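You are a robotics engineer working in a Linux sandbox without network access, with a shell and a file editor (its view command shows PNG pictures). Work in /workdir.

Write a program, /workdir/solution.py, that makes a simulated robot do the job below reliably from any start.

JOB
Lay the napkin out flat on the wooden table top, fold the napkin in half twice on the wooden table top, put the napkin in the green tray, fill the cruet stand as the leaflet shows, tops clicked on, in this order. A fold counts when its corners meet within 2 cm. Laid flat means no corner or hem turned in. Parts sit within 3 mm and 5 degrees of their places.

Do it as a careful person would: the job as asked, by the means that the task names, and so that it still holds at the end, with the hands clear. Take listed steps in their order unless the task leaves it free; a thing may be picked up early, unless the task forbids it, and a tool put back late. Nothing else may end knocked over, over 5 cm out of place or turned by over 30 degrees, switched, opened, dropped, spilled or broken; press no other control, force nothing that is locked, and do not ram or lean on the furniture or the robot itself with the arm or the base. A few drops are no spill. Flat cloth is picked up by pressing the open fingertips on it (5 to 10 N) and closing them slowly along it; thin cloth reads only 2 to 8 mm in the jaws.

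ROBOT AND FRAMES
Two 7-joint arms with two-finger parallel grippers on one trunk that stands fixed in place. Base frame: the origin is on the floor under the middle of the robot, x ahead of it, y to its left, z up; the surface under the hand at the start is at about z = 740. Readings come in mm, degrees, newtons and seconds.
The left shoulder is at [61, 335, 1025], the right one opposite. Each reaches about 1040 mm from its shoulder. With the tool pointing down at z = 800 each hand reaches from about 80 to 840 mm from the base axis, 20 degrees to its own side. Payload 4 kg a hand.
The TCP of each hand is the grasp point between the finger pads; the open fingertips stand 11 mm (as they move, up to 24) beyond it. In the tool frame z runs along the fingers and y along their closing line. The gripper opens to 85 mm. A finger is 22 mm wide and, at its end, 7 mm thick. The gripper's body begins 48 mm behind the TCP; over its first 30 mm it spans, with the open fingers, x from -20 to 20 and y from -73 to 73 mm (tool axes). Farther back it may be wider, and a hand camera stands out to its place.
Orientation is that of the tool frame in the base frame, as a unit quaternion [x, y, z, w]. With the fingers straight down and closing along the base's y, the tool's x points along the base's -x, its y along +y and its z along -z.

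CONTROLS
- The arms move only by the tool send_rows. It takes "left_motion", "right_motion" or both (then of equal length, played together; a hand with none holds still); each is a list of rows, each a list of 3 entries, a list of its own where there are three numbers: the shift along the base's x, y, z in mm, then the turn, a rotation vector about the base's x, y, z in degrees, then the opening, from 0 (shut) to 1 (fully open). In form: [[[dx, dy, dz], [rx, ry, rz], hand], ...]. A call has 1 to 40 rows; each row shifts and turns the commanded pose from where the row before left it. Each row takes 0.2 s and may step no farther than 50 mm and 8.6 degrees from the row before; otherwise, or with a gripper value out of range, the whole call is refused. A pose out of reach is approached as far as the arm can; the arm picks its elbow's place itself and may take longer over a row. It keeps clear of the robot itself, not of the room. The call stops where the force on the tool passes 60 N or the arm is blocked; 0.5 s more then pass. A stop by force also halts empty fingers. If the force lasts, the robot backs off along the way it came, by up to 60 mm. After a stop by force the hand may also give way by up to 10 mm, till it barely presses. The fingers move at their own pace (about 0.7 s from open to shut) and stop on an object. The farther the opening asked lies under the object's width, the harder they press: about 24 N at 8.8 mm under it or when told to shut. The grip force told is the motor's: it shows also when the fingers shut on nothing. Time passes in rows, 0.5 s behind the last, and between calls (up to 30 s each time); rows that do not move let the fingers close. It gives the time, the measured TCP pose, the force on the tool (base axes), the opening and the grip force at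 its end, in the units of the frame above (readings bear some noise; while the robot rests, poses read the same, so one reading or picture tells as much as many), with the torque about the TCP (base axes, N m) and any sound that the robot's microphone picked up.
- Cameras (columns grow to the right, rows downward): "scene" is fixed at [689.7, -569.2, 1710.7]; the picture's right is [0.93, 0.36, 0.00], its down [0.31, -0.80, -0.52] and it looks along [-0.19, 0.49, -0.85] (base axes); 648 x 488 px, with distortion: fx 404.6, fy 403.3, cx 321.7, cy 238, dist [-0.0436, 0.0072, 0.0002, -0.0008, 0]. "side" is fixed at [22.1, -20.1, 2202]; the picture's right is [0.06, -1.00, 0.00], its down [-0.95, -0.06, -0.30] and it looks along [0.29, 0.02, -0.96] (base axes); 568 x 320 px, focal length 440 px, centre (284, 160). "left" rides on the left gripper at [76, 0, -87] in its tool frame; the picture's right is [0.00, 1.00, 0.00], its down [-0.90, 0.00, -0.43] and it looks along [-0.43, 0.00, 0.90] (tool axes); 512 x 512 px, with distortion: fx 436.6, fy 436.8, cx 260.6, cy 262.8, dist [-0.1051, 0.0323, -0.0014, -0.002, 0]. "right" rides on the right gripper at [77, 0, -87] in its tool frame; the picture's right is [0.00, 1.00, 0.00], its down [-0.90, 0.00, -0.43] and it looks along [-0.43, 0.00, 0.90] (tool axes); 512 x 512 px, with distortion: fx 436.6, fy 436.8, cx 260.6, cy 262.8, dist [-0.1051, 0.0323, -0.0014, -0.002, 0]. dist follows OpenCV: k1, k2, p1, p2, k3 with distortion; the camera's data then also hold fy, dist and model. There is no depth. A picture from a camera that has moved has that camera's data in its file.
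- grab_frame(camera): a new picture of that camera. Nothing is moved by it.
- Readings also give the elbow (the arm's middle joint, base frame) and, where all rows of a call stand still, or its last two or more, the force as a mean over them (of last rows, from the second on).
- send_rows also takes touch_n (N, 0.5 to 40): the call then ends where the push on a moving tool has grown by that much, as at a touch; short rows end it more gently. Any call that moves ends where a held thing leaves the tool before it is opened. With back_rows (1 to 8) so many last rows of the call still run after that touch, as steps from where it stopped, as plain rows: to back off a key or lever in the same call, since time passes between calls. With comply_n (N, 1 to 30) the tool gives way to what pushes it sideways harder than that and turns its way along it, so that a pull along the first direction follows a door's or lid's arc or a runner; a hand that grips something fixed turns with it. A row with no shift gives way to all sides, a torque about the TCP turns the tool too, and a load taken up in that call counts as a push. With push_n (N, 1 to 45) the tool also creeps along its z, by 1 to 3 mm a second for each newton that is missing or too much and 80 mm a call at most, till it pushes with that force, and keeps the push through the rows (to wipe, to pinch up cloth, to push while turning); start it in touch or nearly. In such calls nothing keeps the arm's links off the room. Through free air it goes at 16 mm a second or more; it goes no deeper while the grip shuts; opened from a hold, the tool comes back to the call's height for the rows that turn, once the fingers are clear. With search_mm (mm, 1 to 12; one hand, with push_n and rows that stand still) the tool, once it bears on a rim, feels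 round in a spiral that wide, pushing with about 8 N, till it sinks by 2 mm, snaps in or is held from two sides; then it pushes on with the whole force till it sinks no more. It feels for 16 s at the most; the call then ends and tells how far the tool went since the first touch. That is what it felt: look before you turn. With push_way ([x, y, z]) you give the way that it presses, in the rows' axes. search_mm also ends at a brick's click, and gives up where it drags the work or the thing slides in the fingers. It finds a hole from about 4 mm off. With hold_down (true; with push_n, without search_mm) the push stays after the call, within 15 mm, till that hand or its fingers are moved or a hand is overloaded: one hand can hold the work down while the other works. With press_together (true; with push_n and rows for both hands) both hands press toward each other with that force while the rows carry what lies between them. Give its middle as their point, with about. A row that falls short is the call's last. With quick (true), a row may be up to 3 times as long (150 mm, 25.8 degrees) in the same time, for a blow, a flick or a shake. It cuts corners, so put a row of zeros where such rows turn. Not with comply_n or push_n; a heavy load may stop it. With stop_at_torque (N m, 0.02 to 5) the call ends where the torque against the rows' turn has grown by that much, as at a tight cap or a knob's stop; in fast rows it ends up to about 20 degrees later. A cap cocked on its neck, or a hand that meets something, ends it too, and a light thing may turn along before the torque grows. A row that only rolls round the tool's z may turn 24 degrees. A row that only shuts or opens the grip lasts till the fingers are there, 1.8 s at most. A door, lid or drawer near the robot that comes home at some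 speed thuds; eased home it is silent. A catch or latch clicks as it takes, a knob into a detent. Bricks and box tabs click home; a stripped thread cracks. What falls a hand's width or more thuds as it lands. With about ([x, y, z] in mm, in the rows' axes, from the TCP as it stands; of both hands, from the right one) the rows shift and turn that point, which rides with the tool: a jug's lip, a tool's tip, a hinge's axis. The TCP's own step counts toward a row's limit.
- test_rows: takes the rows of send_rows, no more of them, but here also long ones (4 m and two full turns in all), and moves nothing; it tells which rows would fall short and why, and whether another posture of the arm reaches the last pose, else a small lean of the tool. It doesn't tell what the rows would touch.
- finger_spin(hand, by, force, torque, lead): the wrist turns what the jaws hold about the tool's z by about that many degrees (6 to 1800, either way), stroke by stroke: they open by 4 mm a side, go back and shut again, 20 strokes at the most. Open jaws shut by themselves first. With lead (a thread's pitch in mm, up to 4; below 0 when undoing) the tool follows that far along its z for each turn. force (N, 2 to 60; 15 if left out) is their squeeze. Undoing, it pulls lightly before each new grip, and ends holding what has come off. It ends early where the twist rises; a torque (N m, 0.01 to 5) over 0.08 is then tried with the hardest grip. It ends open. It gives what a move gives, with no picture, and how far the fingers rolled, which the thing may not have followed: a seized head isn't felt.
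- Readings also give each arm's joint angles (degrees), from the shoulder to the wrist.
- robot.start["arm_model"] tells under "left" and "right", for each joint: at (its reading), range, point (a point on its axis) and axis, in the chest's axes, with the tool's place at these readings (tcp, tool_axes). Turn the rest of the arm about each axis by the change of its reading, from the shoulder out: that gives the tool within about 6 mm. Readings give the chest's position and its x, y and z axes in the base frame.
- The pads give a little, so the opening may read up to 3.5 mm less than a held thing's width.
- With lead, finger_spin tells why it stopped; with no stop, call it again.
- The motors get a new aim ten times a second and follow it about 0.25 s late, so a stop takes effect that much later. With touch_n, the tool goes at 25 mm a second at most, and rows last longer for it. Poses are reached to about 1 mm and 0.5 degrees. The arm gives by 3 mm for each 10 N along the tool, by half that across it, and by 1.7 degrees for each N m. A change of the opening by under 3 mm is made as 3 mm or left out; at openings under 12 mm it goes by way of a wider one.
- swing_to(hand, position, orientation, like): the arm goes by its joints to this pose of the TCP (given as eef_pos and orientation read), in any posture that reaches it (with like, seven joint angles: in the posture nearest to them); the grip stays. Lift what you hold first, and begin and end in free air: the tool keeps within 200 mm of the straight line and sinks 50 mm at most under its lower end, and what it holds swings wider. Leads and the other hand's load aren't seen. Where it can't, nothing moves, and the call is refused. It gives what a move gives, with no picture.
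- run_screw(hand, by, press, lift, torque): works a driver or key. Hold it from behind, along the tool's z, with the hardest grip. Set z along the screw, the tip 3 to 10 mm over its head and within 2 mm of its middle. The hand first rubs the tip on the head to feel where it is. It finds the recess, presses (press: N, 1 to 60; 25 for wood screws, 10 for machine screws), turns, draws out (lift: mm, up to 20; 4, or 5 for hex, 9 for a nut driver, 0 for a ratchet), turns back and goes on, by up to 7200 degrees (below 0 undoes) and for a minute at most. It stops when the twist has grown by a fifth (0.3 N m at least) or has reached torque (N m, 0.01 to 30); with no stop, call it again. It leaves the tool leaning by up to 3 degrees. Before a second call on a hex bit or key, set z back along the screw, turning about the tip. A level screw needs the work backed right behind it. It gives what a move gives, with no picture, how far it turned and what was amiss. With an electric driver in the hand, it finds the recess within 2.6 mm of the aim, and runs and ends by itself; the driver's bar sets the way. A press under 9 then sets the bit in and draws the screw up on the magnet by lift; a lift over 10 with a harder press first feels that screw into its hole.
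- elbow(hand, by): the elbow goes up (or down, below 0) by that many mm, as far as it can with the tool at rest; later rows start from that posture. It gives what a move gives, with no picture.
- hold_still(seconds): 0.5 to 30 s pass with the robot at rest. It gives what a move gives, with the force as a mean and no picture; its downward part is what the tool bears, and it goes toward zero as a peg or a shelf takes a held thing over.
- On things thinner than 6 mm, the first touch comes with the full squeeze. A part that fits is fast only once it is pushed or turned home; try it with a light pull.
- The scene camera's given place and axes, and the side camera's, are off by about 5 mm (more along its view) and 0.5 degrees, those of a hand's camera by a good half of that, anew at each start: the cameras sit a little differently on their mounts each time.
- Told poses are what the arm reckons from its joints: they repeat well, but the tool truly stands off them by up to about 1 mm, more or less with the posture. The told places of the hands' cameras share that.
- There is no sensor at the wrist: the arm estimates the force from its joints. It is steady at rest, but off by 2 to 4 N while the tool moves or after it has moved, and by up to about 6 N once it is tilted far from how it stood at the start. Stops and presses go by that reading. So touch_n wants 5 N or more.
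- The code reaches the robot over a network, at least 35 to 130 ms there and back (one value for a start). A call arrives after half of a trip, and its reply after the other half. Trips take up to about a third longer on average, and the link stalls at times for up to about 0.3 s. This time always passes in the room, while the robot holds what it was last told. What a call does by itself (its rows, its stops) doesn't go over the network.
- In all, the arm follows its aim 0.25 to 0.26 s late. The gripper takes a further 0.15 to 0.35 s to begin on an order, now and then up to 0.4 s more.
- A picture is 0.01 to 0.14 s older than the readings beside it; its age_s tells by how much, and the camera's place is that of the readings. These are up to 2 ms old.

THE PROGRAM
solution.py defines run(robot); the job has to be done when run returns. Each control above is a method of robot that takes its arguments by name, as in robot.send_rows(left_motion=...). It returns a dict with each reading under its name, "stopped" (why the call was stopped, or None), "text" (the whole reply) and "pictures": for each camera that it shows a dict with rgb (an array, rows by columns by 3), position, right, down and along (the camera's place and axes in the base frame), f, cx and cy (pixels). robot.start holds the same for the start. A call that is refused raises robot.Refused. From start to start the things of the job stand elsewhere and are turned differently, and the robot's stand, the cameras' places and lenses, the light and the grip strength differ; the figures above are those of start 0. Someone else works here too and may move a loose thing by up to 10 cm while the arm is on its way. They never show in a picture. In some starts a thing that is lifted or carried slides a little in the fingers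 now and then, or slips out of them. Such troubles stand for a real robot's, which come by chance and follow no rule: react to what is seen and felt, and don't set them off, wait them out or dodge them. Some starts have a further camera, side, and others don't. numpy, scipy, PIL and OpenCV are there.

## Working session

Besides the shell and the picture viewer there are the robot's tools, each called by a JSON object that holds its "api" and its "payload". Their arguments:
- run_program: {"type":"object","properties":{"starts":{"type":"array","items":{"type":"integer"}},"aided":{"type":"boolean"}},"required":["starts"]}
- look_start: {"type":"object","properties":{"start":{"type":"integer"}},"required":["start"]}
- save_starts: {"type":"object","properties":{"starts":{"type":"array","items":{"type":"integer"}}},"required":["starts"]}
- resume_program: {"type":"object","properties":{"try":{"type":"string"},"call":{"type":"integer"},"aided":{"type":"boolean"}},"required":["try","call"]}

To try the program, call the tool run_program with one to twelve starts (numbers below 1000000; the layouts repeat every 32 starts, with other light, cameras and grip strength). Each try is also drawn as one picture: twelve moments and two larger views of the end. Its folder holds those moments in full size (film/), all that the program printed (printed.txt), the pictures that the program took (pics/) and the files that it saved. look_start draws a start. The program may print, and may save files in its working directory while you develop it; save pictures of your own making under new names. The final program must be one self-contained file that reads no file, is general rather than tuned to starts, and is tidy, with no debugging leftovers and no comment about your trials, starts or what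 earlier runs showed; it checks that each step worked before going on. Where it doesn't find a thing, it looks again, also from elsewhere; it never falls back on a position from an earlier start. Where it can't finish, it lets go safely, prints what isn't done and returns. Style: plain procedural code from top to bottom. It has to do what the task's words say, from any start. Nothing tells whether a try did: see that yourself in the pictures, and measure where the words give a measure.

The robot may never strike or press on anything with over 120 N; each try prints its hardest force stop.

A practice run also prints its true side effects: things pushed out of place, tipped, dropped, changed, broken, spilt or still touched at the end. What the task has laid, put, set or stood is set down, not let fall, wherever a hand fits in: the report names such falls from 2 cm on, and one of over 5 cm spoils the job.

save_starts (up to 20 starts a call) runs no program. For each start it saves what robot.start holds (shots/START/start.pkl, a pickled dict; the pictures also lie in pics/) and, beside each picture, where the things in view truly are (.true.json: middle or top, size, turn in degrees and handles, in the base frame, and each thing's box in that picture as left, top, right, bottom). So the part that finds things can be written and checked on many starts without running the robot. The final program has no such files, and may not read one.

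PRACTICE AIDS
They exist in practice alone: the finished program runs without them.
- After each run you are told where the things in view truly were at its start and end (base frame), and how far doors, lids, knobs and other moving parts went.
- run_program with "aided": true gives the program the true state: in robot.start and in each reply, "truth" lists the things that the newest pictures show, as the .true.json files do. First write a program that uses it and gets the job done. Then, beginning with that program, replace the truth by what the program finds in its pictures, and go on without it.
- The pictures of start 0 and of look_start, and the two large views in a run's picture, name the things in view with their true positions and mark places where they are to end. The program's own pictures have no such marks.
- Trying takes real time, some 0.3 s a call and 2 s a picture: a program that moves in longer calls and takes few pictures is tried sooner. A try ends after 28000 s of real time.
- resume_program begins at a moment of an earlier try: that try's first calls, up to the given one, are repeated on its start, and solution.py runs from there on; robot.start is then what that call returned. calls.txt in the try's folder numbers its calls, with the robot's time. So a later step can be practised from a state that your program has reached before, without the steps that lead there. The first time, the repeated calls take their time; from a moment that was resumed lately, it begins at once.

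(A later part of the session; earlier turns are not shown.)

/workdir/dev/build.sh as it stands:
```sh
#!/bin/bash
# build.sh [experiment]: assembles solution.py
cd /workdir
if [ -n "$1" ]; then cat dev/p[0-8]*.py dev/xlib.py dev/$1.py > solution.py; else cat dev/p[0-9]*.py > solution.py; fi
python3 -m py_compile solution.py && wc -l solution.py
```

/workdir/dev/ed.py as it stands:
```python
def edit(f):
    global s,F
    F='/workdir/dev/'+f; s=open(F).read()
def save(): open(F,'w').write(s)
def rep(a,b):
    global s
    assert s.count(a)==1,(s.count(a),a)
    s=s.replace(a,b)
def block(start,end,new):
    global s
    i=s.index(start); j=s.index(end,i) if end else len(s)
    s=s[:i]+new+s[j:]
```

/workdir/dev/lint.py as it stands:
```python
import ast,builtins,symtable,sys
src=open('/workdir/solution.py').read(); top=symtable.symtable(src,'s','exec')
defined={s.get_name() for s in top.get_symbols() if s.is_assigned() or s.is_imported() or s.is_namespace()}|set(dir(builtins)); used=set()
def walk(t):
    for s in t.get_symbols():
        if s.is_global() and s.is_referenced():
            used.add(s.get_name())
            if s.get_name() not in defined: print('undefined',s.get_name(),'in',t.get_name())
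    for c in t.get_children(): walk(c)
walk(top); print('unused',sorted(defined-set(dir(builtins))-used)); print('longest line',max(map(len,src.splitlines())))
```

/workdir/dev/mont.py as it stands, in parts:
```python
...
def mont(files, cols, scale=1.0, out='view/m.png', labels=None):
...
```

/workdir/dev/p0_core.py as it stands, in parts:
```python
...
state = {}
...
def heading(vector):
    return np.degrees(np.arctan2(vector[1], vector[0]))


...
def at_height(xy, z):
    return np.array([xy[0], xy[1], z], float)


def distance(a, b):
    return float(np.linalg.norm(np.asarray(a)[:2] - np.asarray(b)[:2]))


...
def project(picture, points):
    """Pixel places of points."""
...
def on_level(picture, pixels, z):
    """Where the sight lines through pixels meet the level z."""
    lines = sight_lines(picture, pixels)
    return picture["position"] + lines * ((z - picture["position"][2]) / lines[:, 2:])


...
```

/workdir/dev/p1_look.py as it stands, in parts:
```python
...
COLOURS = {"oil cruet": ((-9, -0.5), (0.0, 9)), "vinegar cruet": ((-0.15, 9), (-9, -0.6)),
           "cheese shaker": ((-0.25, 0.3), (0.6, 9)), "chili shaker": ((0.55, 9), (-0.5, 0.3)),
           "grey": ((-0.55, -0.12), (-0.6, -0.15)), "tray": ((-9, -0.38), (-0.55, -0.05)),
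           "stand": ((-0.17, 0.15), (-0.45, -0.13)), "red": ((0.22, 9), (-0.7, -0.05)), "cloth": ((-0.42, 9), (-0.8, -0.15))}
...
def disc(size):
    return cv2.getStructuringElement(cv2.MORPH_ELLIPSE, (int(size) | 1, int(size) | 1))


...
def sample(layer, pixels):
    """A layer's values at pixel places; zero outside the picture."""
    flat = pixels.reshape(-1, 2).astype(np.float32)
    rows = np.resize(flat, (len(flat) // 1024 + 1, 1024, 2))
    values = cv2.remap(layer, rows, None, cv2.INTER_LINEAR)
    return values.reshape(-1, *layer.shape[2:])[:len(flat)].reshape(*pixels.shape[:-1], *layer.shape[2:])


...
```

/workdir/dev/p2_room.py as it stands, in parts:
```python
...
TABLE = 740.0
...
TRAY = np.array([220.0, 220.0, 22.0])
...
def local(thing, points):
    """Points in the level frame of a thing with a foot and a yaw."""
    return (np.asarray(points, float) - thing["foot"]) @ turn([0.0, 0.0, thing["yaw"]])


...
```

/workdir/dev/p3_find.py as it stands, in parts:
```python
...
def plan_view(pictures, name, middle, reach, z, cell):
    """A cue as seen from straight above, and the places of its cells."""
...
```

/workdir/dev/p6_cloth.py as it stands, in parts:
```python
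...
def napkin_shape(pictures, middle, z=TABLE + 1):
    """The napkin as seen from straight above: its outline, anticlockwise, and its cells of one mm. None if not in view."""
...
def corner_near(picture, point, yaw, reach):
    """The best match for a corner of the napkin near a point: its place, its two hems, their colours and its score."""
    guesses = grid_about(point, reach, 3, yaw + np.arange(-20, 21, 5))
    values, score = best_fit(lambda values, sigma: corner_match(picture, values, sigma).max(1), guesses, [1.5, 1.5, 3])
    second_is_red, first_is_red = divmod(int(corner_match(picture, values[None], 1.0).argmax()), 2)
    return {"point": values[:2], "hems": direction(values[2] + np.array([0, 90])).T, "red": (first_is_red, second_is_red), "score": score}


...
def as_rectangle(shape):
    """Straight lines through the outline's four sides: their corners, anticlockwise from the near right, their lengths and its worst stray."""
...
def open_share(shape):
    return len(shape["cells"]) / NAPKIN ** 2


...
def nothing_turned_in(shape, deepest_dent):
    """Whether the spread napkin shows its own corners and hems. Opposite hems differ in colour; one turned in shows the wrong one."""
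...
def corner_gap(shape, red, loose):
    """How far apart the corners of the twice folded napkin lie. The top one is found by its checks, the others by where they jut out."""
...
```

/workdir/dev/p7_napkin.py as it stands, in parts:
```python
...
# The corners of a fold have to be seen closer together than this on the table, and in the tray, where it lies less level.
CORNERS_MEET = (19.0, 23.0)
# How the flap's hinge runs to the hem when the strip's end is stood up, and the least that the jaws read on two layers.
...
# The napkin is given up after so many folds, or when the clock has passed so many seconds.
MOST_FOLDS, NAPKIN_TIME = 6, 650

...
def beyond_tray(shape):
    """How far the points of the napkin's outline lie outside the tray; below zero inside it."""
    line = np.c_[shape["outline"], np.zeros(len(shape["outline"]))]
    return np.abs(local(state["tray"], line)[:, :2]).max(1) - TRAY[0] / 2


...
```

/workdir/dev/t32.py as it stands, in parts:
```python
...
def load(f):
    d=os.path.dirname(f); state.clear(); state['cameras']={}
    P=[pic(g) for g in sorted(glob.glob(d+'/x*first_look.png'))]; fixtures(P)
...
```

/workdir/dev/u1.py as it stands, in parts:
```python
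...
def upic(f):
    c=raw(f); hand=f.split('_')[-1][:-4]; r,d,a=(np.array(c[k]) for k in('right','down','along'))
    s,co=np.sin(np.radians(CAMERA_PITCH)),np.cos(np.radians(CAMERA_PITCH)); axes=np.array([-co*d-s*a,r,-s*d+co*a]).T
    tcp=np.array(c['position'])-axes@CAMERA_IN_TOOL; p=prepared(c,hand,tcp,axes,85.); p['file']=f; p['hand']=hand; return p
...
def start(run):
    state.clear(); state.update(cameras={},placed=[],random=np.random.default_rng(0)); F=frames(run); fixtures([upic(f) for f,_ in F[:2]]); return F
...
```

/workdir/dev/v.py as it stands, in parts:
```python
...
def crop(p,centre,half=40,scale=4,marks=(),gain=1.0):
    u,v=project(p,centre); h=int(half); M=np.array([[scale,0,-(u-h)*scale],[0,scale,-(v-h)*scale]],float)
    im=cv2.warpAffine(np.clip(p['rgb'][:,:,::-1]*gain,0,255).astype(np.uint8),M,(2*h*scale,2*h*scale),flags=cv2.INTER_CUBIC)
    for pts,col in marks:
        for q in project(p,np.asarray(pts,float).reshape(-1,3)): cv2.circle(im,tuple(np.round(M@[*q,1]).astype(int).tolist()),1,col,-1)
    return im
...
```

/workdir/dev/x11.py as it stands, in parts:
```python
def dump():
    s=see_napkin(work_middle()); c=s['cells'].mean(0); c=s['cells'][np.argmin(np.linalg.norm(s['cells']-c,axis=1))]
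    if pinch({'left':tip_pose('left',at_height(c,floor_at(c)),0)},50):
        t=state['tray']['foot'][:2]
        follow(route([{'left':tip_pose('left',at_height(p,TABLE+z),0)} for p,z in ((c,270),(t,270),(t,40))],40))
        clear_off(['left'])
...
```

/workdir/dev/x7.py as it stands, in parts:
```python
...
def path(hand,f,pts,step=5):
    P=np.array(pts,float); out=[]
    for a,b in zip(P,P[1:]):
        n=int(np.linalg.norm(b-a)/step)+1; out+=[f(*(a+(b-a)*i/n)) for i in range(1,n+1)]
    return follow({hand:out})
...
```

View /tmp/f088.png

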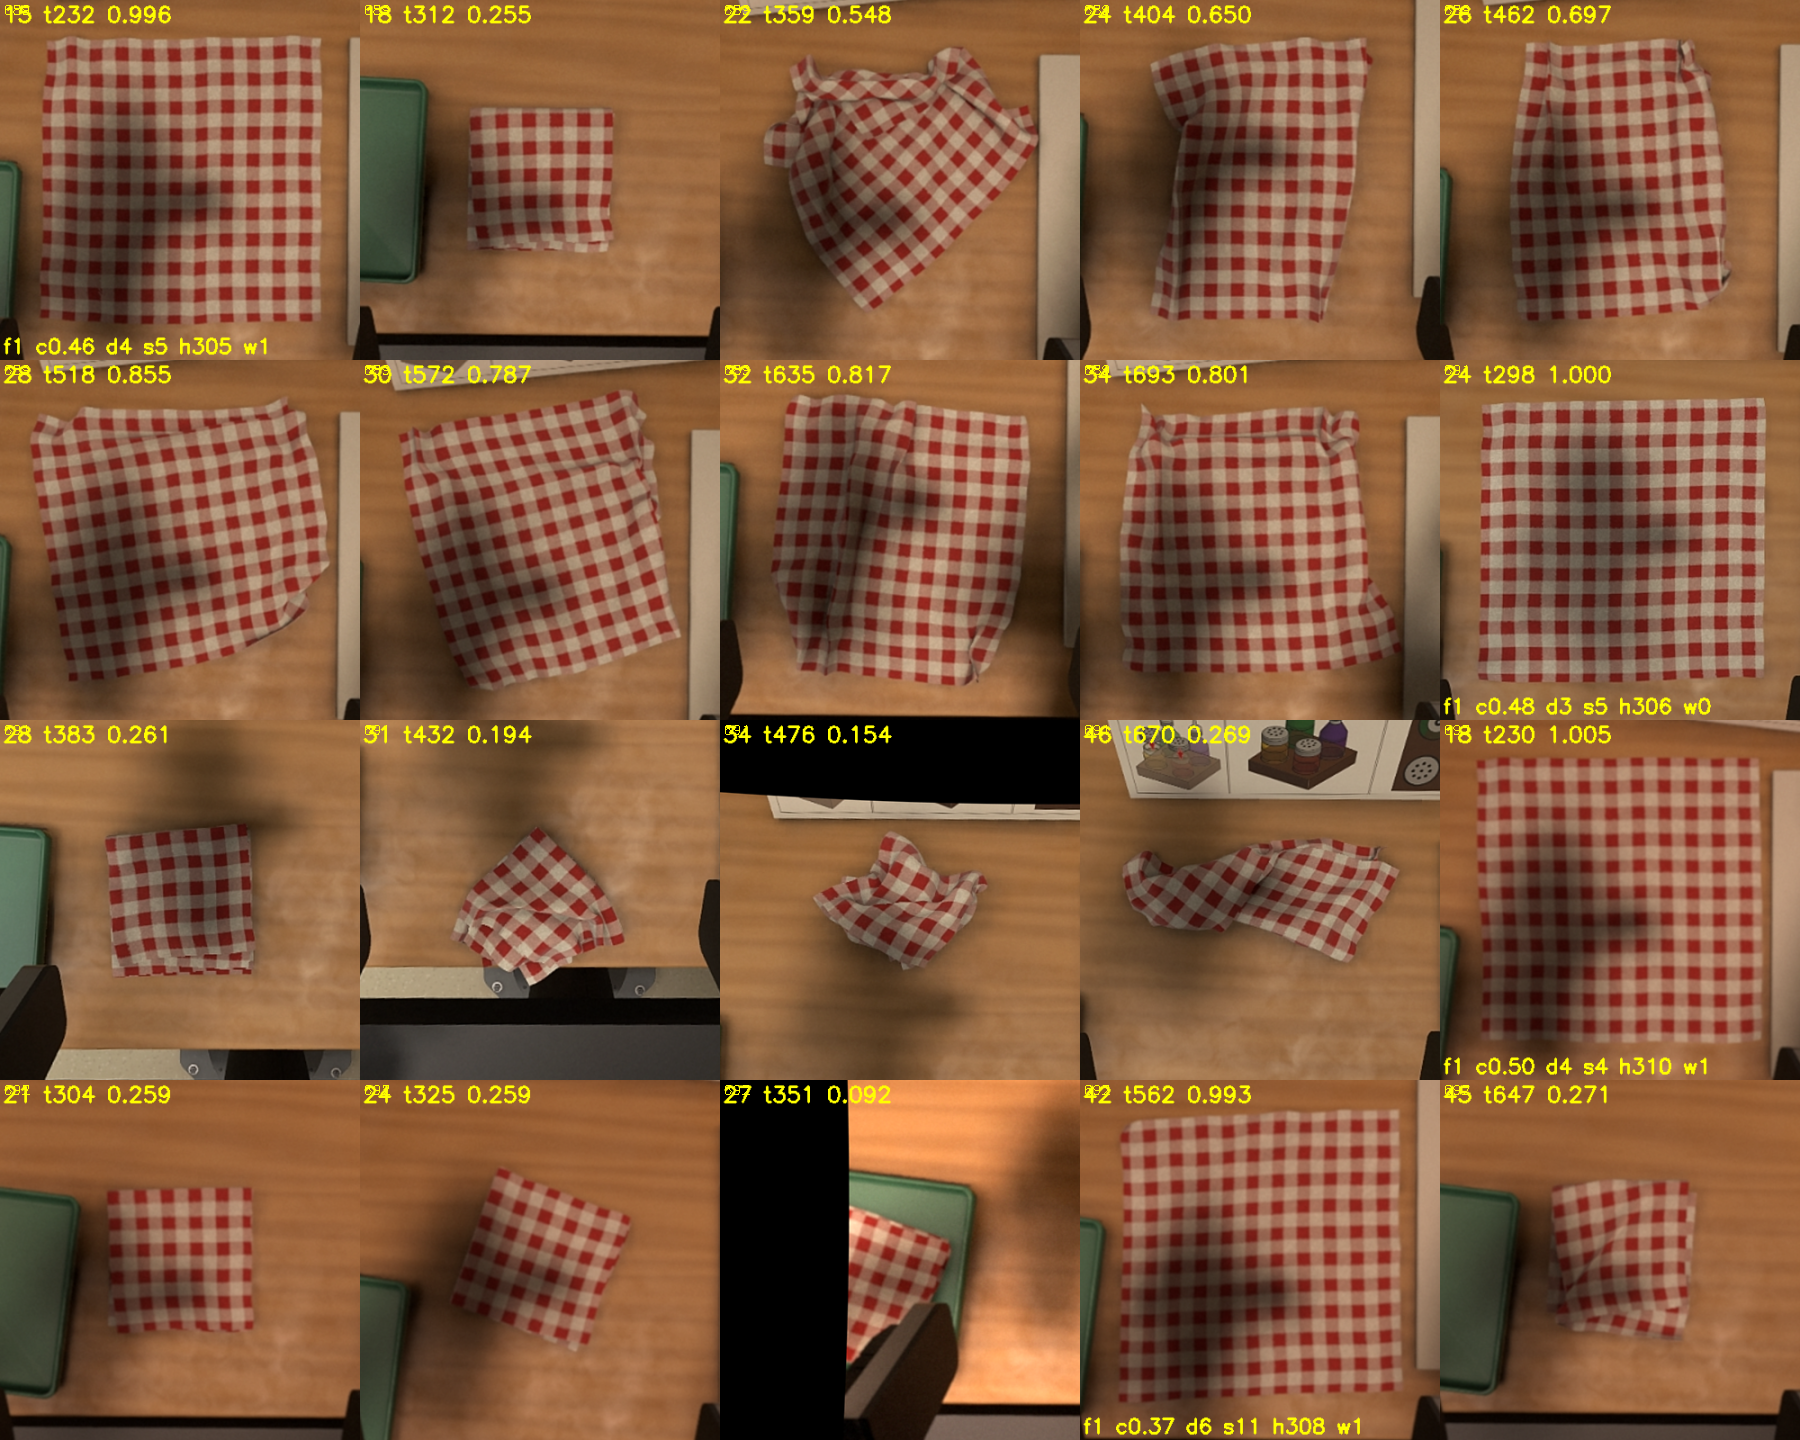

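View /tmp/s088.png

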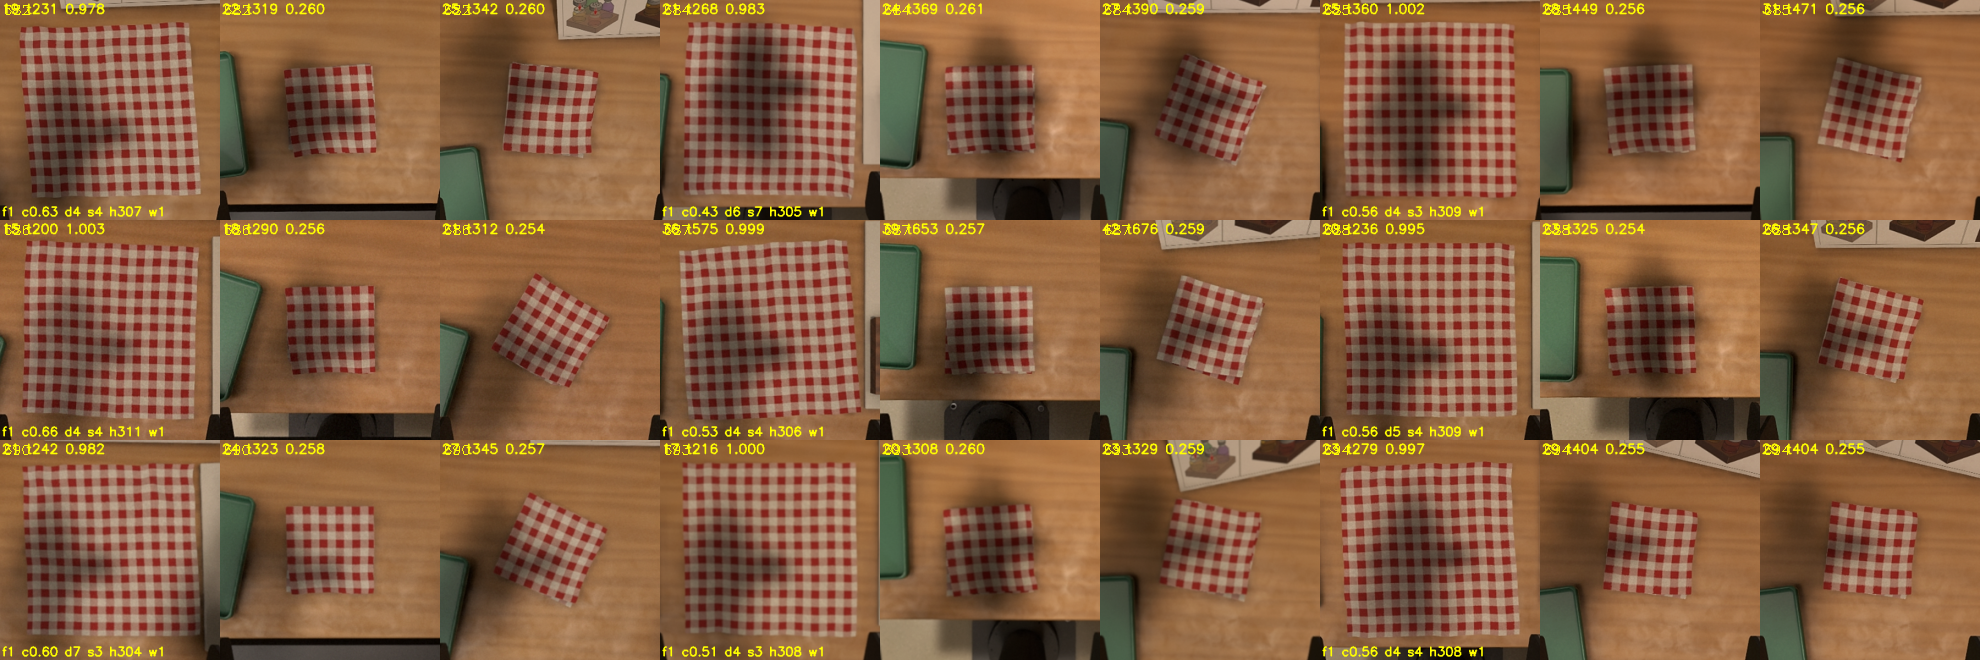

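```bash
cd /workdir; cat > dev/u6.py <<'E'
import sys,pickle; sys.path.insert(0,'/workdir/dev'); from v import *
exec(open('/workdir/dev/u1.py').read().split('def job')[0].split('from multiprocessing import Pool')[1])
ims=[];tags=[]
def shape_of(f,z=TABLE+1):
    p=upic(f); s=napkin_shape([p],on_level(p,[p['cx'],p['cy']],TABLE)[0][:2]+[68,0],z)
    if s: s['picture']=p
    return s
for s,tf,tt in ((689,232,(312,)),(691,298,(383,)),(692,230,(304,340,343,346,348,351)),(692,562,(647,))):
    run=f'088_start{s}'; F=start(run); near=lambda t:min((x for x in F if 'left' in x[0]),key=lambda x:abs(x[1][1]-t))
    print(s,[(f.split('/')[-1],round(t)) for f,(c,t) in F if tt[0]-8<t<tt[-1]+8])
    fl=shape_of(near(tf)[0]); c=as_rectangle(fl)[0]; red=corner_near(fl['picture'],c[2],heading(c[3]-c[2]),9)['red']
    for f,(c,t) in dict.fromkeys(near(t) for t in tt):
        tray=s==692 and 335<t<400; sh=shape_of(f,TABLE+(9 if tray else 1))
        if not sh: continue
        cs,sides,stray=as_rectangle(sh)
        print(' ',f.split('/')[-1],t,red,'gap',corner_gap(sh,red,int(tray)),'sides',sides,'stray',round(stray,1),'beyond',round(beyond_tray(sh).max(),1))
        p=sh['picture']; im=crop(p,at_height(sh['cells'].mean(0),TABLE),110,2,[(np.c_[sh['outline'],0*sh['outline'][:,0]+sh['z']][::6],(255,255,0))]); ims.append(im); tags.append(f'{s} {t:.0f}')
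mont(ims,4,1,'/tmp/g088.png',tags)
E
python3 dev/u6.py
```

```text
689 [('214_left.png', 312), ('217_left.png', 314), ('220_left.png', 316), ('223_left.png', 318)]
  214_left.png 312.5 (1, 0) gap 30.671774356760125 sides [152.6 157.9 156.2 158.7] stray 6.8 beyond 214.2
691 [('255_left.png', 380), ('259_left.png', 383), ('262_left.png', 384), ('265_left.png', 386)]
  259_left.png 382.6 (1, 0) gap 23.93559358003644 sides [164.9 158.1 153.6 157.7] stray 3.4 beyond 121.3
692 [('226_left.png', 304), ('229_left.png', 307), ('233_left.png', 310), ('242_left.png', 325), ('256_left.png', 347), ('259_left.png', 349), ('262_left.png', 351), ('265_left.png', 353), ('268_left.png', 354)]
  226_left.png 304.5 (1, 1) gap 7.765857852672519 sides [159.9 156.6 155.1 159.1] stray 4.8 beyond 206.0
  256_left.png 347.2 (1, 1) gap inf sides [164.1 182.2 170.7 148.1] stray 9.7 beyond -2.7
  262_left.png 350.8 (1, 1) gap inf sides [ 35.2 120.3 117.8 114.6] stray 9.5 beyond -15.1
692 [('436_left.png', 647), ('439_left.png', 650), ('442_left.png', 652), ('445_left.png', 654)]
  436_left.png 647.3 (1, 0) gap inf sides [181.8 158.3 157.  156.5] stray 9.8 beyond 200.3
```

View /tmp/g088.png

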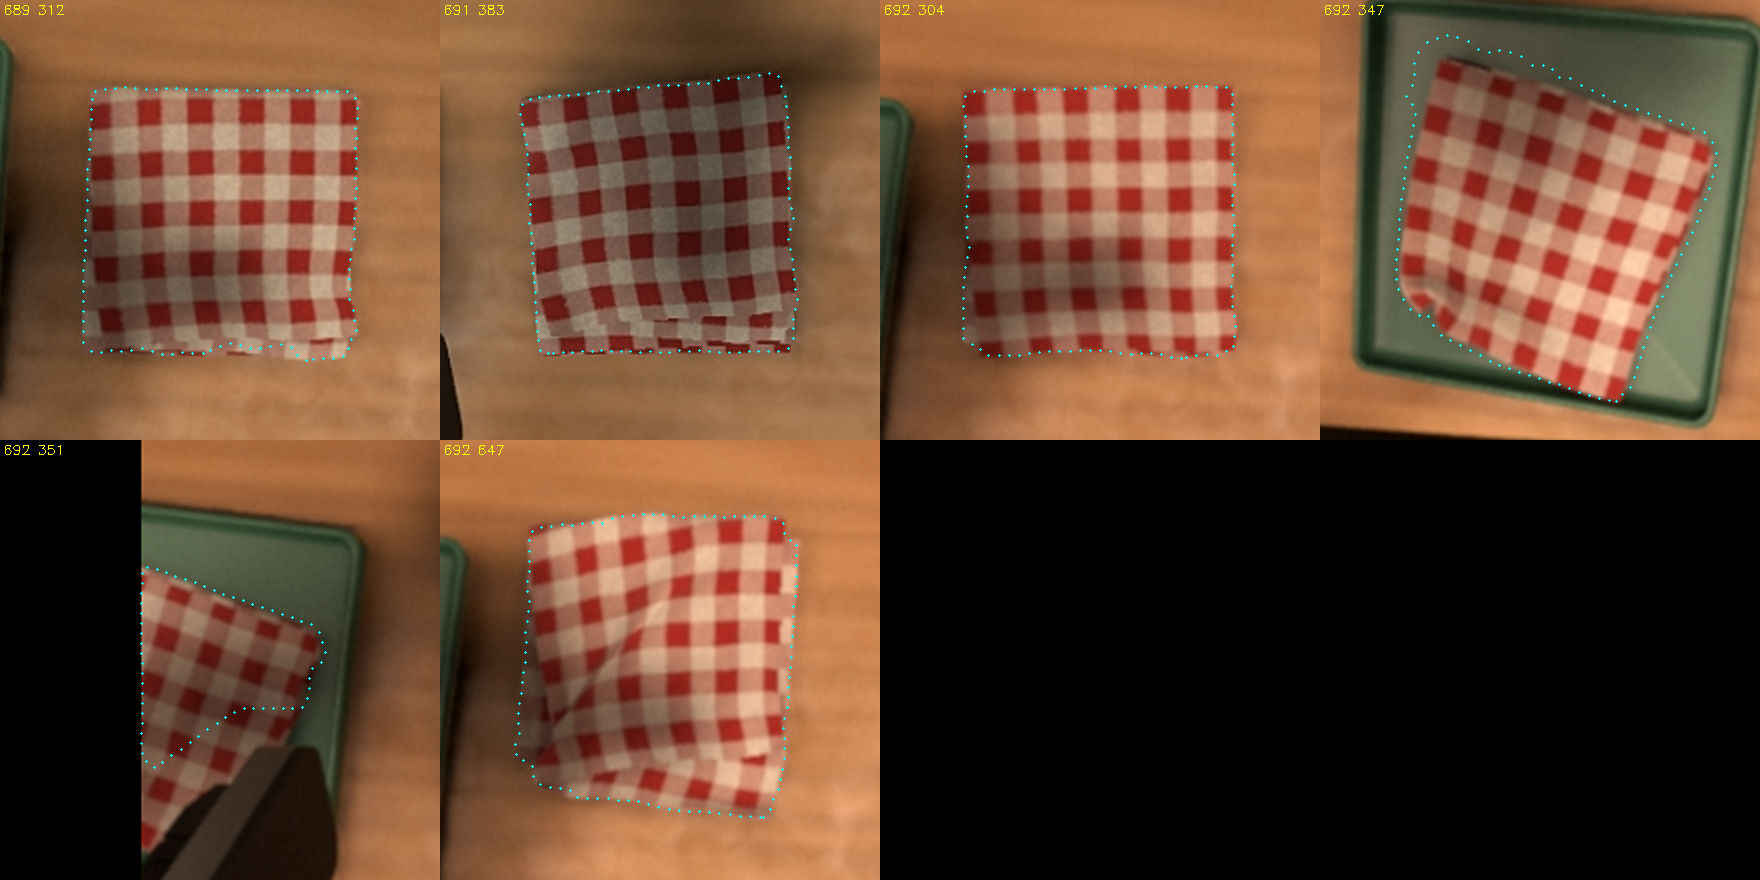

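```bash
cd /workdir; grep -n -B3 -A22 '"cloth"' dev/p1_look.py | head -70; grep -h "MEET" runs/0[6-8]*/log.txt | sed -E 's/\[\[.*//' | awk '{print $2,$4,$5}' | sort | uniq -c | sort -k2,2V | awk '{printf "%s %s%s x%s; ",$2,$3,$4,$1}' | cut -c1-2500; echo; grep -l "corner_gap" dev/t*.py
```

```text
7-COLOURS = {"oil cruet": ((-9, -0.5), (0.0, 9)), "vinegar cruet": ((-0.15, 9), (-9, -0.6)),
8-           "cheese shaker": ((-0.25, 0.3), (0.6, 9)), "chili shaker": ((0.55, 9), (-0.5, 0.3)),
9-           "grey": ((-0.55, -0.12), (-0.6, -0.15)), "tray": ((-9, -0.38), (-0.55, -0.05)),
10:           "stand": ((-0.17, 0.15), (-0.45, -0.13)), "red": ((0.22, 9), (-0.7, -0.05)), "cloth": ((-0.42, 9), (-0.8, -0.15))}
11-
12-
13-def blurred(layer, sigma):
14-    return cv2.GaussianBlur(layer, (0, 0), sigma)
15-
16-
17-def disc(size):
18-    return cv2.getStructuringElement(cv2.MORPH_ELLIPSE, (int(size) | 1, int(size) | 1))
19-
20-
21-def edge_field(logs):
22-    """Edges as vectors at twice their angle, of a length that levels off at one."""
23-    across, down = (cv2.Sobel(logs, cv2.CV_32F, *order, scale=1 / 8) for order in ((1, 0), (0, 1)))
24-    field = np.dstack([(down ** 2 - across ** 2).mean(2), (-2 * across * down).mean(2)])
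25-    length = np.linalg.norm(field, axis=2, keepdims=True) + 1e-9
26-    return field / np.sqrt(length) / (np.sqrt(length) + 0.05)
27-
28-
29-def finger_mask(picture, point, axes, width):
30-    mask = np.zeros(picture["rgb"].shape[:2], np.uint8)
31-    for side in (1, -1):
32-        corners = [(x, side * (width / 2 + y), fingertip_reach(width) - back)
False gap17 x1; False gap22 x1; False gap26 x1; False gap27 x1; False gaps1,8 x1; True gap11 x1; True gap14 x1; True gap17 x1; True gap19 x1; True gap4 x1; True gaps1,28 x1; True gaps4,6 x1; True gaps4,7 x1; True gaps6,9 x1; True gap12 x2; True gap13 x2; True gap15 x2; est3 gaps4,9 x1; est4 gap10 x1; est4 gap9 x1; est7 gap9 x1; est8 gap11 x1; est8 gap18 x1; est8 gap22 x1; est9 gap14 x1; est9 gap9 x1; est9 gap10 x2; est10 gap12 x1; est10 gap13 x1; est10 gap16 x1; est10 gap5 x1; est10 gap6 x1; est10 gap9 x2; est11 gap10 x1; est11 gap19 x1; est11 gap7 x1; est11 gap8 x1; est11 gaps1,9 x1; est12 gap11 x1; est12 gap13 x1; est12 gap14 x1; est13 gap10 x1; est13 gap12 x1; est13 gap5 x1; est14 gap14 x1; est14 gap13 x2; est15 gap12 x1; est15 gap13 x1; est15 gap14 x1; est15 gap16 x1; est15 gap17 x1; est16 gap11 x1; est16 gap7 x1; est16 gap16 x2; est17 gap20 x1; est17 gap16 x2; est17 gap17 x2; est18 gap12 x1; est18 gap15 x1; est19 gap16 x1; est19 gap21 x1; est20 gap16 x1; est22 gaps1,13 x1; est23 gap21 x1; estinf gap30 x1; estinf gaps1,26 x1; 

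dev/t32.py
```

```bash
cd /workdir; sed -n 1,7p dev/p1_look.py; sed -n 38,100p dev/p1_look.py; cat > dev/u7.py <<'E'
import sys,pickle,os; sys.path.insert(0,'/workdir/dev'); from v import *
exec(open('/workdir/dev/u1.py').read().split('def job')[0].split('from multiprocessing import Pool')[1])
from multiprocessing import Pool
cv2.setNumThreads(1)
def job(run):
    F=start(run); out=[]; fix={k:state[k] for k in('board','tray','leaflet')}
    for f,(c,t) in F[2:]:
        j=json.load(open(f[:-4]+'.json'))
        if 'left' not in f or j['along'][2]>-0.95 or distance(np.array(j['position']),state['tray']['foot'])>170 or j['position'][2]<1150: continue
        p=upic(f); s=napkin_shape([p],state['tray']['foot'][:2],TABLE+9)
        if s and distance(s['cells'].mean(0),state['tray']['foot'])<40 and open_share(s)>0.2: out.append((run,f,t,fix))
    return out
R=[os.path.basename(r) for r in sorted(glob.glob('/workdir/runs/08[58]_start*'))]
O=[x for o in Pool(2).map(job,R) for x in o]; pickle.dump(O,open('/tmp/trays.pkl','wb')); print(len(O),[(o[0][-3:],round(o[2])) for o in O])
E
time python3 dev/u7.py
```

```text
# ---------------------------------------------------------------- pictures

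# Tints are the logs of red over green and of green over blue; colours are ranges of tint, less the wood's.
WOOD_TINT = np.array([0.38, 0.47])
COLOURS = {"oil cruet": ((-9, -0.5), (0.0, 9)), "vinegar cruet": ((-0.15, 9), (-9, -0.6)),


def prepared(picture, hand, point, axes, width):
    """Adds to a picture its colours as told from the table's wood, its edges and its dark spots."""
    picture = {key: np.array(value, float) if isinstance(value, list) else value for key, value in picture.items()}
    logs = np.log(blurred(picture["rgb"].astype(np.float32), 0.8) + 6)
    tint = logs[..., :2] - logs[..., 1:]
    picture.update(light=logs.mean(2), edges=edge_field(logs))
    if hand not in state["cameras"]:
        wood = np.linalg.norm(tint - WOOD_TINT, axis=2) < 0.3
        state["cameras"][hand] = {"wood": np.median(tint[wood], axis=0), "shift": mount_shift(picture, point, axes, width)}
    picture["position"] = picture["position"] + axes @ state["cameras"][hand]["shift"]
    picture["tint"] = tint - state["cameras"][hand]["wood"]
    picture["clear"] = (~finger_mask(picture, point, axes, width)).astype(np.float32)
    return picture


def look(hand):
    picture = state["robot"].grab_frame(camera=hand)["pictures"][hand]
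    return prepared(picture, hand, position(hand), orientation(hand), opening(hand))


def sample(layer, pixels):
    """A layer's values at pixel places; zero outside the picture."""
    flat = pixels.reshape(-1, 2).astype(np.float32)
    rows = np.resize(flat, (len(flat) // 1024 + 1, 1024, 2))
    values = cv2.remap(layer, rows, None, cv2.INTER_LINEAR)
    return values.reshape(-1, *layer.shape[2:])[:len(flat)].reshape(*pixels.shape[:-1], *layer.shape[2:])


def edge_match(picture, points, tangents, sigma):
    """How well the picture has edges that run along the tangents at the points."""
    pixels = project(picture, points)
    run = project(picture, points + tangents) - pixels
    angle = 2 * np.arctan2(run[..., 1], run[..., 0])
    field = sample(softened(picture, "edges", sigma), pixels)
    return field[..., 0] * np.cos(angle) + field[..., 1] * np.sin(angle)


def step_up(values, level, width):
    return np.clip((values - level) / width + 0.5, 0, 1)


def cue(picture, name):
    """How much each pixel shows a colour, a small hole or something black, from 0 to 1."""
    light = picture["light"]
    per_mm = picture["f"] / (picture["position"][2] - TABLE)
    if name == "checks":
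        return cv2.morphologyEx(cue(picture, "red"), cv2.MORPH_CLOSE, np.ones((int(26 * per_mm) | 1,) * 2))
    if name == "redness":
        return step_up(picture["tint"][..., 0], 0.1, 0.8)
    if name == "paleness":
        return -picture["tint"][..., 1]
    if name == "hole":
        xx, yy, xy = (cv2.Sobel(blurred(light, per_mm), cv2.CV_32F, *order, scale=0.25) for order in ((2, 0), (0, 2), (1, 1)))
        return step_up(((xx + yy) / 2 - np.hypot((xx - yy) / 2, xy)) * (per_mm ** 2 + 1), 0.08, 0.12)
    if name == "black":
        around = cv2.morphologyEx(light, cv2.MORPH_CLOSE, np.ones((int(45 * per_mm) | 1,) * 2))
        return step_up(around - light, 0.6, 1.0) * step_up(-np.abs(picture["tint"][..., 0] + 0.3), -0.2, 0.15)
    bounds = [step_up(picture["tint"][..., index], low, 0.14) * step_up(-picture["tint"][..., index], -high, 0.14)
              for index, (low, high) in enumerate(COLOURS[name])]
    return bounds[0] * bounds[1]

7 [('647', 702), ('647', 704), ('648', 665), ('687', 701), ('692', 391), ('693', 353), ('694', 429)]
real	0m6.027s
user	0m8.941s
sys	0m0.919s
```

```bash
cd /workdir; sed -i "s/j\['along'\]\[2\]>-0.95 or distance(np.array(j\['position'\]),state\['tray'\]\['foot'\])>170 or j\['position'\]\[2\]<1150/distance(np.array(j['position'])+np.array(j['along'])*(TABLE-j['position'][2])\/j['along'][2],state['tray']['foot'])>110/" dev/u7.py; python3 dev/u7.py; cat > dev/u8.py <<'E'
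import sys,pickle,os; sys.path.insert(0,'/workdir/dev'); from v import *
exec(open('/workdir/dev/u1.py').read().split('def job')[0].split('from multiprocessing import Pool')[1])
ims=[];tags=[];last=None
for run,f,t,fix in pickle.load(open('/tmp/trays.pkl','rb')):
    if run!=last: start(run)
    last=run; p=upic(f); mid=state['tray']['foot'][:2]; z=TABLE+9
    s=napkin_shape([p],mid,z); s['picture']=p
    red,places=plan_view([p],'red',mid,130,z,1); red=(red>0.5).astype(np.uint8); checks=cv2.morphologyEx(red,cv2.MORPH_CLOSE,disc(31))
    T=sample(p['tint'],project(p,places))[...,0]; inside=cv2.erode(checks,disc(9))>0
    floor=(np.abs(local(state['tray'],places)[...,:2]).max(-1)<TRAY[0]/2-14)&(cv2.dilate(checks,disc(33))==0)
    _,sides,stray=as_rectangle(s)
    print(run[-3:],round(t),'white',np.percentile(T[inside],[1,5,12]).round(2).tolist(),'floor',np.percentile(T[floor],[50,95,99.5]).round(2).tolist() if floor.any() else '','sides',sides.round(),round(stray),'gaps',[round(min(corner_gap(s,r,1),99)) for r in ((0,0),(0,1),(1,0),(1,1))])
    ims.append(crop(p,at_height(s['cells'].mean(0),TABLE),120,1,[(np.c_[s['outline'],0*s['outline'][:,0]+z][::6],(255,255,0))])); tags.append(f'{run[-3:]} {t:.0f}')
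mont(ims,8,1,'/tmp/h088.png',tags)
E
python3 dev/u8.py 2>&1 | sed -E 's/(\.[0-9]{2})[0-9]+/\1/g'
```

```text
44 [('642', 540), ('642', 542), ('643', 506), ('643', 507), ('644', 372), ('644', 373), ('646', 314), ('646', 316), ('647', 702), ('647', 704), ('648', 664), ('648', 665), ('648', 670), ('648', 672), ('649', 357), ('649', 358), ('649', 363), ('649', 365), ('651', 370), ('651', 371), ('682', 364), ('682', 365), ('684', 414), ('684', 415), ('685', 494), ('685', 496), ('686', 334), ('686', 335), ('687', 700), ('687', 701), ('688', 372), ('688', 373), ('690', 368), ('690', 369), ('692', 347), ('692', 349), ('692', 353), ('692', 354), ('692', 391), ('692', 393), ('693', 352), ('693', 353), ('694', 427), ('694', 429)]
642 540 white [-0.25, -0.24, -0.22] floor [-0.5, -0.41, -0.22] sides [158. 163. 159. 156.] 5 gaps [8, 19, 19, 25]
642 542 white [-0.25, -0.24, -0.22] floor [-0.54, -0.43, -0.23] sides [158. 162. 159. 155.] 5 gaps [7, 19, 19, 26]
643 506 white [-0.24, -0.23, -0.22] floor [-0.53, -0.46, -0.43] sides [163. 161. 160. 163.] 7 gaps [30, 21, 25, 12]
643 507 white [-0.24, -0.23, -0.22] floor [-0.54, -0.47, -0.44] sides [165. 161. 159. 158.] 5 gaps [30, 21, 25, 13]
644 372 white [-0.31, -0.27, -0.23] floor [-0.53, -0.1, -0.03] sides [165. 165. 163. 155.] 12 gaps [27, 20, 22, 12]
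644 373 white [-0.23, -0.23, -0.22] floor [-0.53, -0.1, -0.03] sides [166. 165. 162. 154.] 12 gaps [27, 19, 23, 12]
646 314 white [-0.24, -0.24, -0.23] floor [-0.52, -0.45, -0.43] sides [161. 167. 160. 162.] 7 gaps [26, 19, 23, 15]
646 316 white [-0.24, -0.24, -0.23] floor [-0.52, -0.46, -0.44] sides [160. 166. 160. 160.] 6 gaps [26, 18, 23, 13]
647 702 white [-0.24, -0.23, -0.22] floor [-0.52, -0.1, 0.0] sides [159. 166. 161. 160.] 6 gaps [18, 99, 24, 99]
647 704 white [-0.24, -0.23, -0.22] floor [-0.5, -0.12, -0.01] sides [161. 166. 162. 158.] 5 gaps [18, 99, 25, 99]
648 664 white [-0.23, -0.22, -0.21] floor [-0.47, -0.43, -0.43] sides [162. 166. 168. 159.] 17 gaps [31, 99, 25, 99]
648 665 white [-0.23, -0.22, -0.21] floor [-0.48, -0.45, -0.43] sides [163. 165. 168. 157.] 16 gaps [31, 99, 25, 99]
648 670 white [-0.23, -0.22, -0.21] floor [-0.45, -0.42, -0.41] sides [160. 166. 172. 164.] 19 gaps [99, 99, 99, 99]
648 672 white [-0.23, -0.22, -0.21] floor [-0.56, -0.5, -0.47] sides [165. 163. 169. 155.] 17 gaps [31, 99, 27, 99]
649 357 white [-0.23, -0.23, -0.21] floor [-0.52, -0.39, -0.02] sides [178. 157. 166. 160.] 20 gaps [99, 99, 99, 99]
649 358 white [-0.23, -0.23, -0.21] floor [-0.54, -0.4, 0.01] sides [178. 156. 166. 159.] 19 gaps [99, 99, 99, 99]
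649 363 white [-0.23, -0.23, -0.21] floor [-0.51, -0.36, -0.06] sides [176. 157. 168. 162.] 18 gaps [99, 99, 99, 99]
649 365 white [-0.23, -0.23, -0.21] floor [-0.63, -0.45, -0.04] sides [179. 156. 166. 158.] 19 gaps [99, 99, 99, 99]
651 370 white [-0.24, -0.24, -0.22] floor [-0.49, -0.45, -0.44] sides [166. 163. 163. 156.] 4 gaps [29, 24, 22, 13]
651 371 white [-0.24, -0.24, -0.22] floor [-0.5, -0.46, -0.44] sides [166. 162. 163. 155.] 5 gaps [29, 24, 22, 12]
682 364 white [-0.23, -0.23, -0.21] floor [-0.54, -0.44, -0.41] sides [162. 167. 167. 160.] 6 gaps [30, 26, 20, 14]
682 365 white [-0.23, -0.22, -0.21] floor [-0.55, -0.46, -0.42] sides [162. 165. 166. 157.] 6 gaps [30, 26, 20, 14]
684 414 white [-0.23, -0.22, -0.21] floor [-0.5, -0.44, -0.1] sides [166. 163. 167. 157.] 7 gaps [36, 29, 28, 18]
684 415 white [-0.23, -0.22, -0.21] floor [-0.51, -0.44, -0.09] sides [165. 161. 166. 159.] 9 gaps [36, 29, 28, 18]
685 494 white [-0.23, -0.23, -0.21] floor [-0.53, -0.43, -0.26] sides [157. 162. 160. 154.] 5 gaps [7, 20, 17, 25]
685 496 white [-0.23, -0.23, -0.21] floor [-0.58, -0.45, -0.25] sides [157. 161. 159. 153.] 5 gaps [5, 19, 17, 24]
686 334 white [-0.25, -0.24, -0.23] floor [-0.48, -0.44, -0.43] sides [163. 165. 161. 159.] 6 gaps [28, 20, 24, 12]
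686 335 white [-0.25, -0.24, -0.23] floor [-0.49, -0.46, -0.44] sides [164. 164. 160. 158.] 5 gaps [29, 20, 25, 12]
687 700 white [-0.24, -0.23, -0.22] floor [-0.5, -0.35, 0.06] sides [157. 156. 160. 161.] 10 gaps [13, 27, 20, 31]
687 701 white [-0.24, -0.23, -0.22] floor [-0.5, -0.36, -0.0] sides [157. 155. 159. 160.] 9 gaps [14, 27, 21, 32]
688 372 white [-0.22, -0.21, -0.2] floor [-0.46, -0.43, -0.42] sides [163. 164. 165. 158.] 6 gaps [28, 23, 20, 12]
688 373 white [-0.22, -0.21, -0.2] floor [-0.48, -0.44, -0.42] sides [163. 162. 164. 157.] 5 gaps [28, 22, 20, 11]
690 368 white [-0.23, -0.22, -0.21] floor [-0.47, -0.42, -0.42] sides [167. 170. 158. 161.] 7 gaps [26, 21, 24, 18]
690 369 white [-0.23, -0.22, -0.21] floor [-0.47, -0.43, -0.42] sides [169. 168. 157. 158.] 7 gaps [27, 21, 24, 17]
692 347 white [-0.22, -0.21, -0.19] floor [-0.45, -0.39, -0.38] sides [164. 182. 171. 148.] 10 gaps [99, 99, 99, 99]
692 349 white [-0.22, -0.21, -0.2] floor [-0.49, -0.43, -0.42] sides [167. 169. 164. 153.] 13 gaps [28, 23, 21, 14]
692 353 white [-0.22, -0.21, -0.19] floor [-0.43, -0.41, -0.39] sides [169. 187. 164. 150.] 10 gaps [99, 99, 99, 99]
692 354 white [-0.22, -0.22, -0.2] floor [-0.51, -0.45, -0.43] sides [167. 169. 167. 147.] 13 gaps [28, 22, 22, 14]
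692 391 white [-0.21, -0.2, -0.18] floor [-0.46, -0.39, -0.38] sides [168. 180. 166. 162.] 12 gaps [99, 99, 99, 99]
692 393 white [-0.22, -0.21, -0.19] floor [-0.58, -0.44, -0.42] sides [168. 169. 167. 151.] 12 gaps [26, 22, 21, 15]
693 352 white [-0.23, -0.22, -0.21] floor [-0.47, -0.44, -0.15] sides [165. 165. 166. 159.] 12 gaps [35, 27, 27, 15]
693 353 white [-0.23, -0.23, -0.21] floor [-0.47, -0.44, -0.17] sides [165. 165. 166. 158.] 12 gaps [35, 27, 26, 15]
694 427 white [-0.23, -0.23, -0.22] floor [-0.46, -0.44, -0.34] sides [174. 166. 163. 157.] 6 gaps [34, 26, 27, 19]
694 429 white [-0.23, -0.23, -0.22] floor [-0.47, -0.44, -0.35] sides [173. 165. 162. 156.] 5 gaps [34, 99, 26, 18]
```

```bash
cd /workdir; python3 - <<'E'
exec(open('dev/ed.py').read())
edit('p1_look.py'); rep('"cloth": ((-0.42, 9)','"cloth": ((-0.34, 9)'); save()
E
python3 dev/u8.py 2>&1 | sed -E 's/white.*sides/sides/' | awk 'NR%2==1' ; cat > dev/u9.py <<'E'
import sys,pickle,os; sys.path.insert(0,'/workdir/dev'); from v import *
exec(open('/workdir/dev/u1.py').read().split('def job')[0].split('from multiprocessing import Pool')[1])
from multiprocessing import Pool
cv2.setNumThreads(1)
def job(run):
    F=start(run); out=[]
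    for f,(c,t) in F[2:]:
        j=json.load(open(f[:-4]+'.json'))
        if 'left' not in f or j['along'][2]>-0.97 or abs(j['position'][2]-1260)>25: continue
        r=[]
        for low in (-0.42,-0.34):
            COLOURS['cloth']=((low,9),(-0.8,-0.15)); p=upic(f); s=napkin_shape([p],on_level(p,[p['cx'],p['cy']],TABLE)[0][:2]+[68,0])
            if s is None: break
            s['picture']=p; sh=open_share(s)
            r.append((sh,bool(sh>0.955 and nothing_turned_in(s,11)),min(min(corner_gap(s,q,0),99) for q in ((0,0),(0,1),(1,0),(1,1))) if 0.24<sh<0.28 else 0))
        if len(r)==2: out.append((run[-3:],round(t),*r))
    return out
R=[os.path.basename(r) for r in sorted(glob.glob('/workdir/runs/088_start*'))]
O=[x for o in Pool(2).map(job,R) for x in o]; print(len(O),'flat',sum(o[2][1] for o in O),'changed:')
for o in O:
    if abs(o[2][0]-o[3][0])>0.003 or o[2][1]!=o[3][1] or abs(o[2][2]-o[3][2])>1: print(o[0],o[1],np.round(o[2],3).tolist(),np.round(o[3],3).tolist())
E
time python3 dev/u9.py
```

```text
642 540 sides [157. 161. 158. 156.] 5 gaps [6, 18, 18, 24]
643 506 sides [164. 160. 156. 156.] 4 gaps [29, 20, 24, 11]
644 372 sides [163. 163. 160. 154.] 12 gaps [26, 18, 21, 9]
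646 314 sides [158. 164. 158. 158.] 6 gaps [25, 17, 22, 11]
647 702 sides [158. 160. 160. 158.] 6 gaps [16, 99, 23, 33]
648 664 sides [162. 163. 164. 155.] 15 gaps [30, 99, 24, 99]
648 670 sides [162. 164. 165. 157.] 14 gaps [29, 99, 23, 99]
649 357 sides [176. 156. 165. 159.] 19 gaps [99, 99, 99, 99]
649 363 sides [175. 156. 166. 161.] 18 gaps [99, 99, 99, 99]
651 370 sides [164. 161. 161. 153.] 4 gaps [28, 22, 20, 9]
682 364 sides [162. 166. 164. 157.] 6 gaps [29, 25, 20, 13]
684 414 sides [164. 160. 164. 158.] 7 gaps [36, 28, 28, 17]
685 494 sides [157. 160. 160. 154.] 5 gaps [5, 19, 16, 24]
686 334 sides [162. 163. 159. 155.] 5 gaps [27, 19, 23, 10]
687 700 sides [157. 152. 157. 159.] 8 gaps [12, 25, 19, 30]
688 372 sides [162. 161. 161. 156.] 6 gaps [27, 21, 18, 9]
690 368 sides [163. 164. 158. 158.] 5 gaps [25, 18, 20, 11]
692 347 sides [165. 171. 158. 148.] 10 gaps [26, 20, 19, 12]
692 353 sides [167. 172. 158. 149.] 10 gaps [26, 21, 19, 13]
692 391 sides [166. 170. 159. 151.] 11 gaps [26, 21, 19, 13]
693 352 sides [165. 161. 161. 157.] 11 gaps [34, 25, 25, 14]
694 427 sides [169. 161. 158. 154.] 4 gaps [33, 25, 23, 16]
155 flat 29 changed:
real	0m53.940s
user	1m28.124s
sys	0m11.383s
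```

```bash
cd /workdir; python3 - <<'E'
exec(open('dev/ed.py').read())
edit('p7_napkin.py'); rep("CORNERS_MEET = (19.0, 23.0)","CORNERS_MEET = (19.0, 21.0)"); rep("MOST_FOLDS, NAPKIN_TIME = 6, 650","MOST_FOLDS, NAPKIN_TIME = 6, 3000"); save()
E
dev/build.sh; python3 dev/lint.py; diff dev/old/1040/solution.py solution.py; grep -nE "open\(|imwrite|truth|print\(|TODO|debug|trial|start [0-9]" solution.py; head -22 solution.py; ls runs/088_start693; sed -n 1,5p runs/088_start693/calls.txt; grep -niE "stop|62" runs/088_start693/calls.txt | grep -iE "stop" | head -5; cat runs/088_start693/printed.txt | head
```

```text
2295 solution.py
unused ['run']
longest line 149
270c270
<            "stand": ((-0.17, 0.15), (-0.45, -0.13)), "red": ((0.22, 9), (-0.7, -0.05)), "cloth": ((-0.42, 9), (-0.8, -0.15))}
---
>            "stand": ((-0.17, 0.15), (-0.45, -0.13)), "red": ((0.22, 9), (-0.7, -0.05)), "cloth": ((-0.34, 9), (-0.8, -0.15))}
1606c1606
< CORNERS_MEET = (19.0, 23.0)
---
> CORNERS_MEET = (19.0, 21.0)
1614c1614
< MOST_FOLDS, NAPKIN_TIME = 6, 650
---
> MOST_FOLDS, NAPKIN_TIME = 6, 3000
1417:            print(f"Not done: mounting the {name} (its bottle is not in the stand)")
2281:        print(f"Not done: {what} ({reason})")
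import cv2
import numpy as np
from scipy import ndimage
from scipy.spatial.transform import Rotation

# All lengths are in mm and all angles in degrees, in the base frame.
HANDS = ("left", "right")
SHOULDER = {"left": np.array([61.0, 335.0, 1025.0]), "right": np.array([61.0, -335.0, 1025.0])}
UP = np.array([0.0, 0.0, 1.0])
FULL_OPENING = 85.0
CAMERA_IN_TOOL = np.array([76.5, 0.0, -87.0])
CAMERA_PITCH = 25.4
UPPER_ARM, FOREARM, TOOL_LENGTH = 420.8, 314.3, 310.0
ARM_REACH = (258.0, 716.0)

# What the program knows: the robot, its last reply, the grips asked for and all that was seen.
state = {}


class Unfinished(Exception):
    """A step of the job could not be done."""

calls.txt
film
film.png
pics
printed.txt
solution.py
1 5.6 s send_rows
2 7.2 s send_rows
3 7.3 s grab_frame
4 7.4 s grab_frame
5 7.8 s test_rows
```

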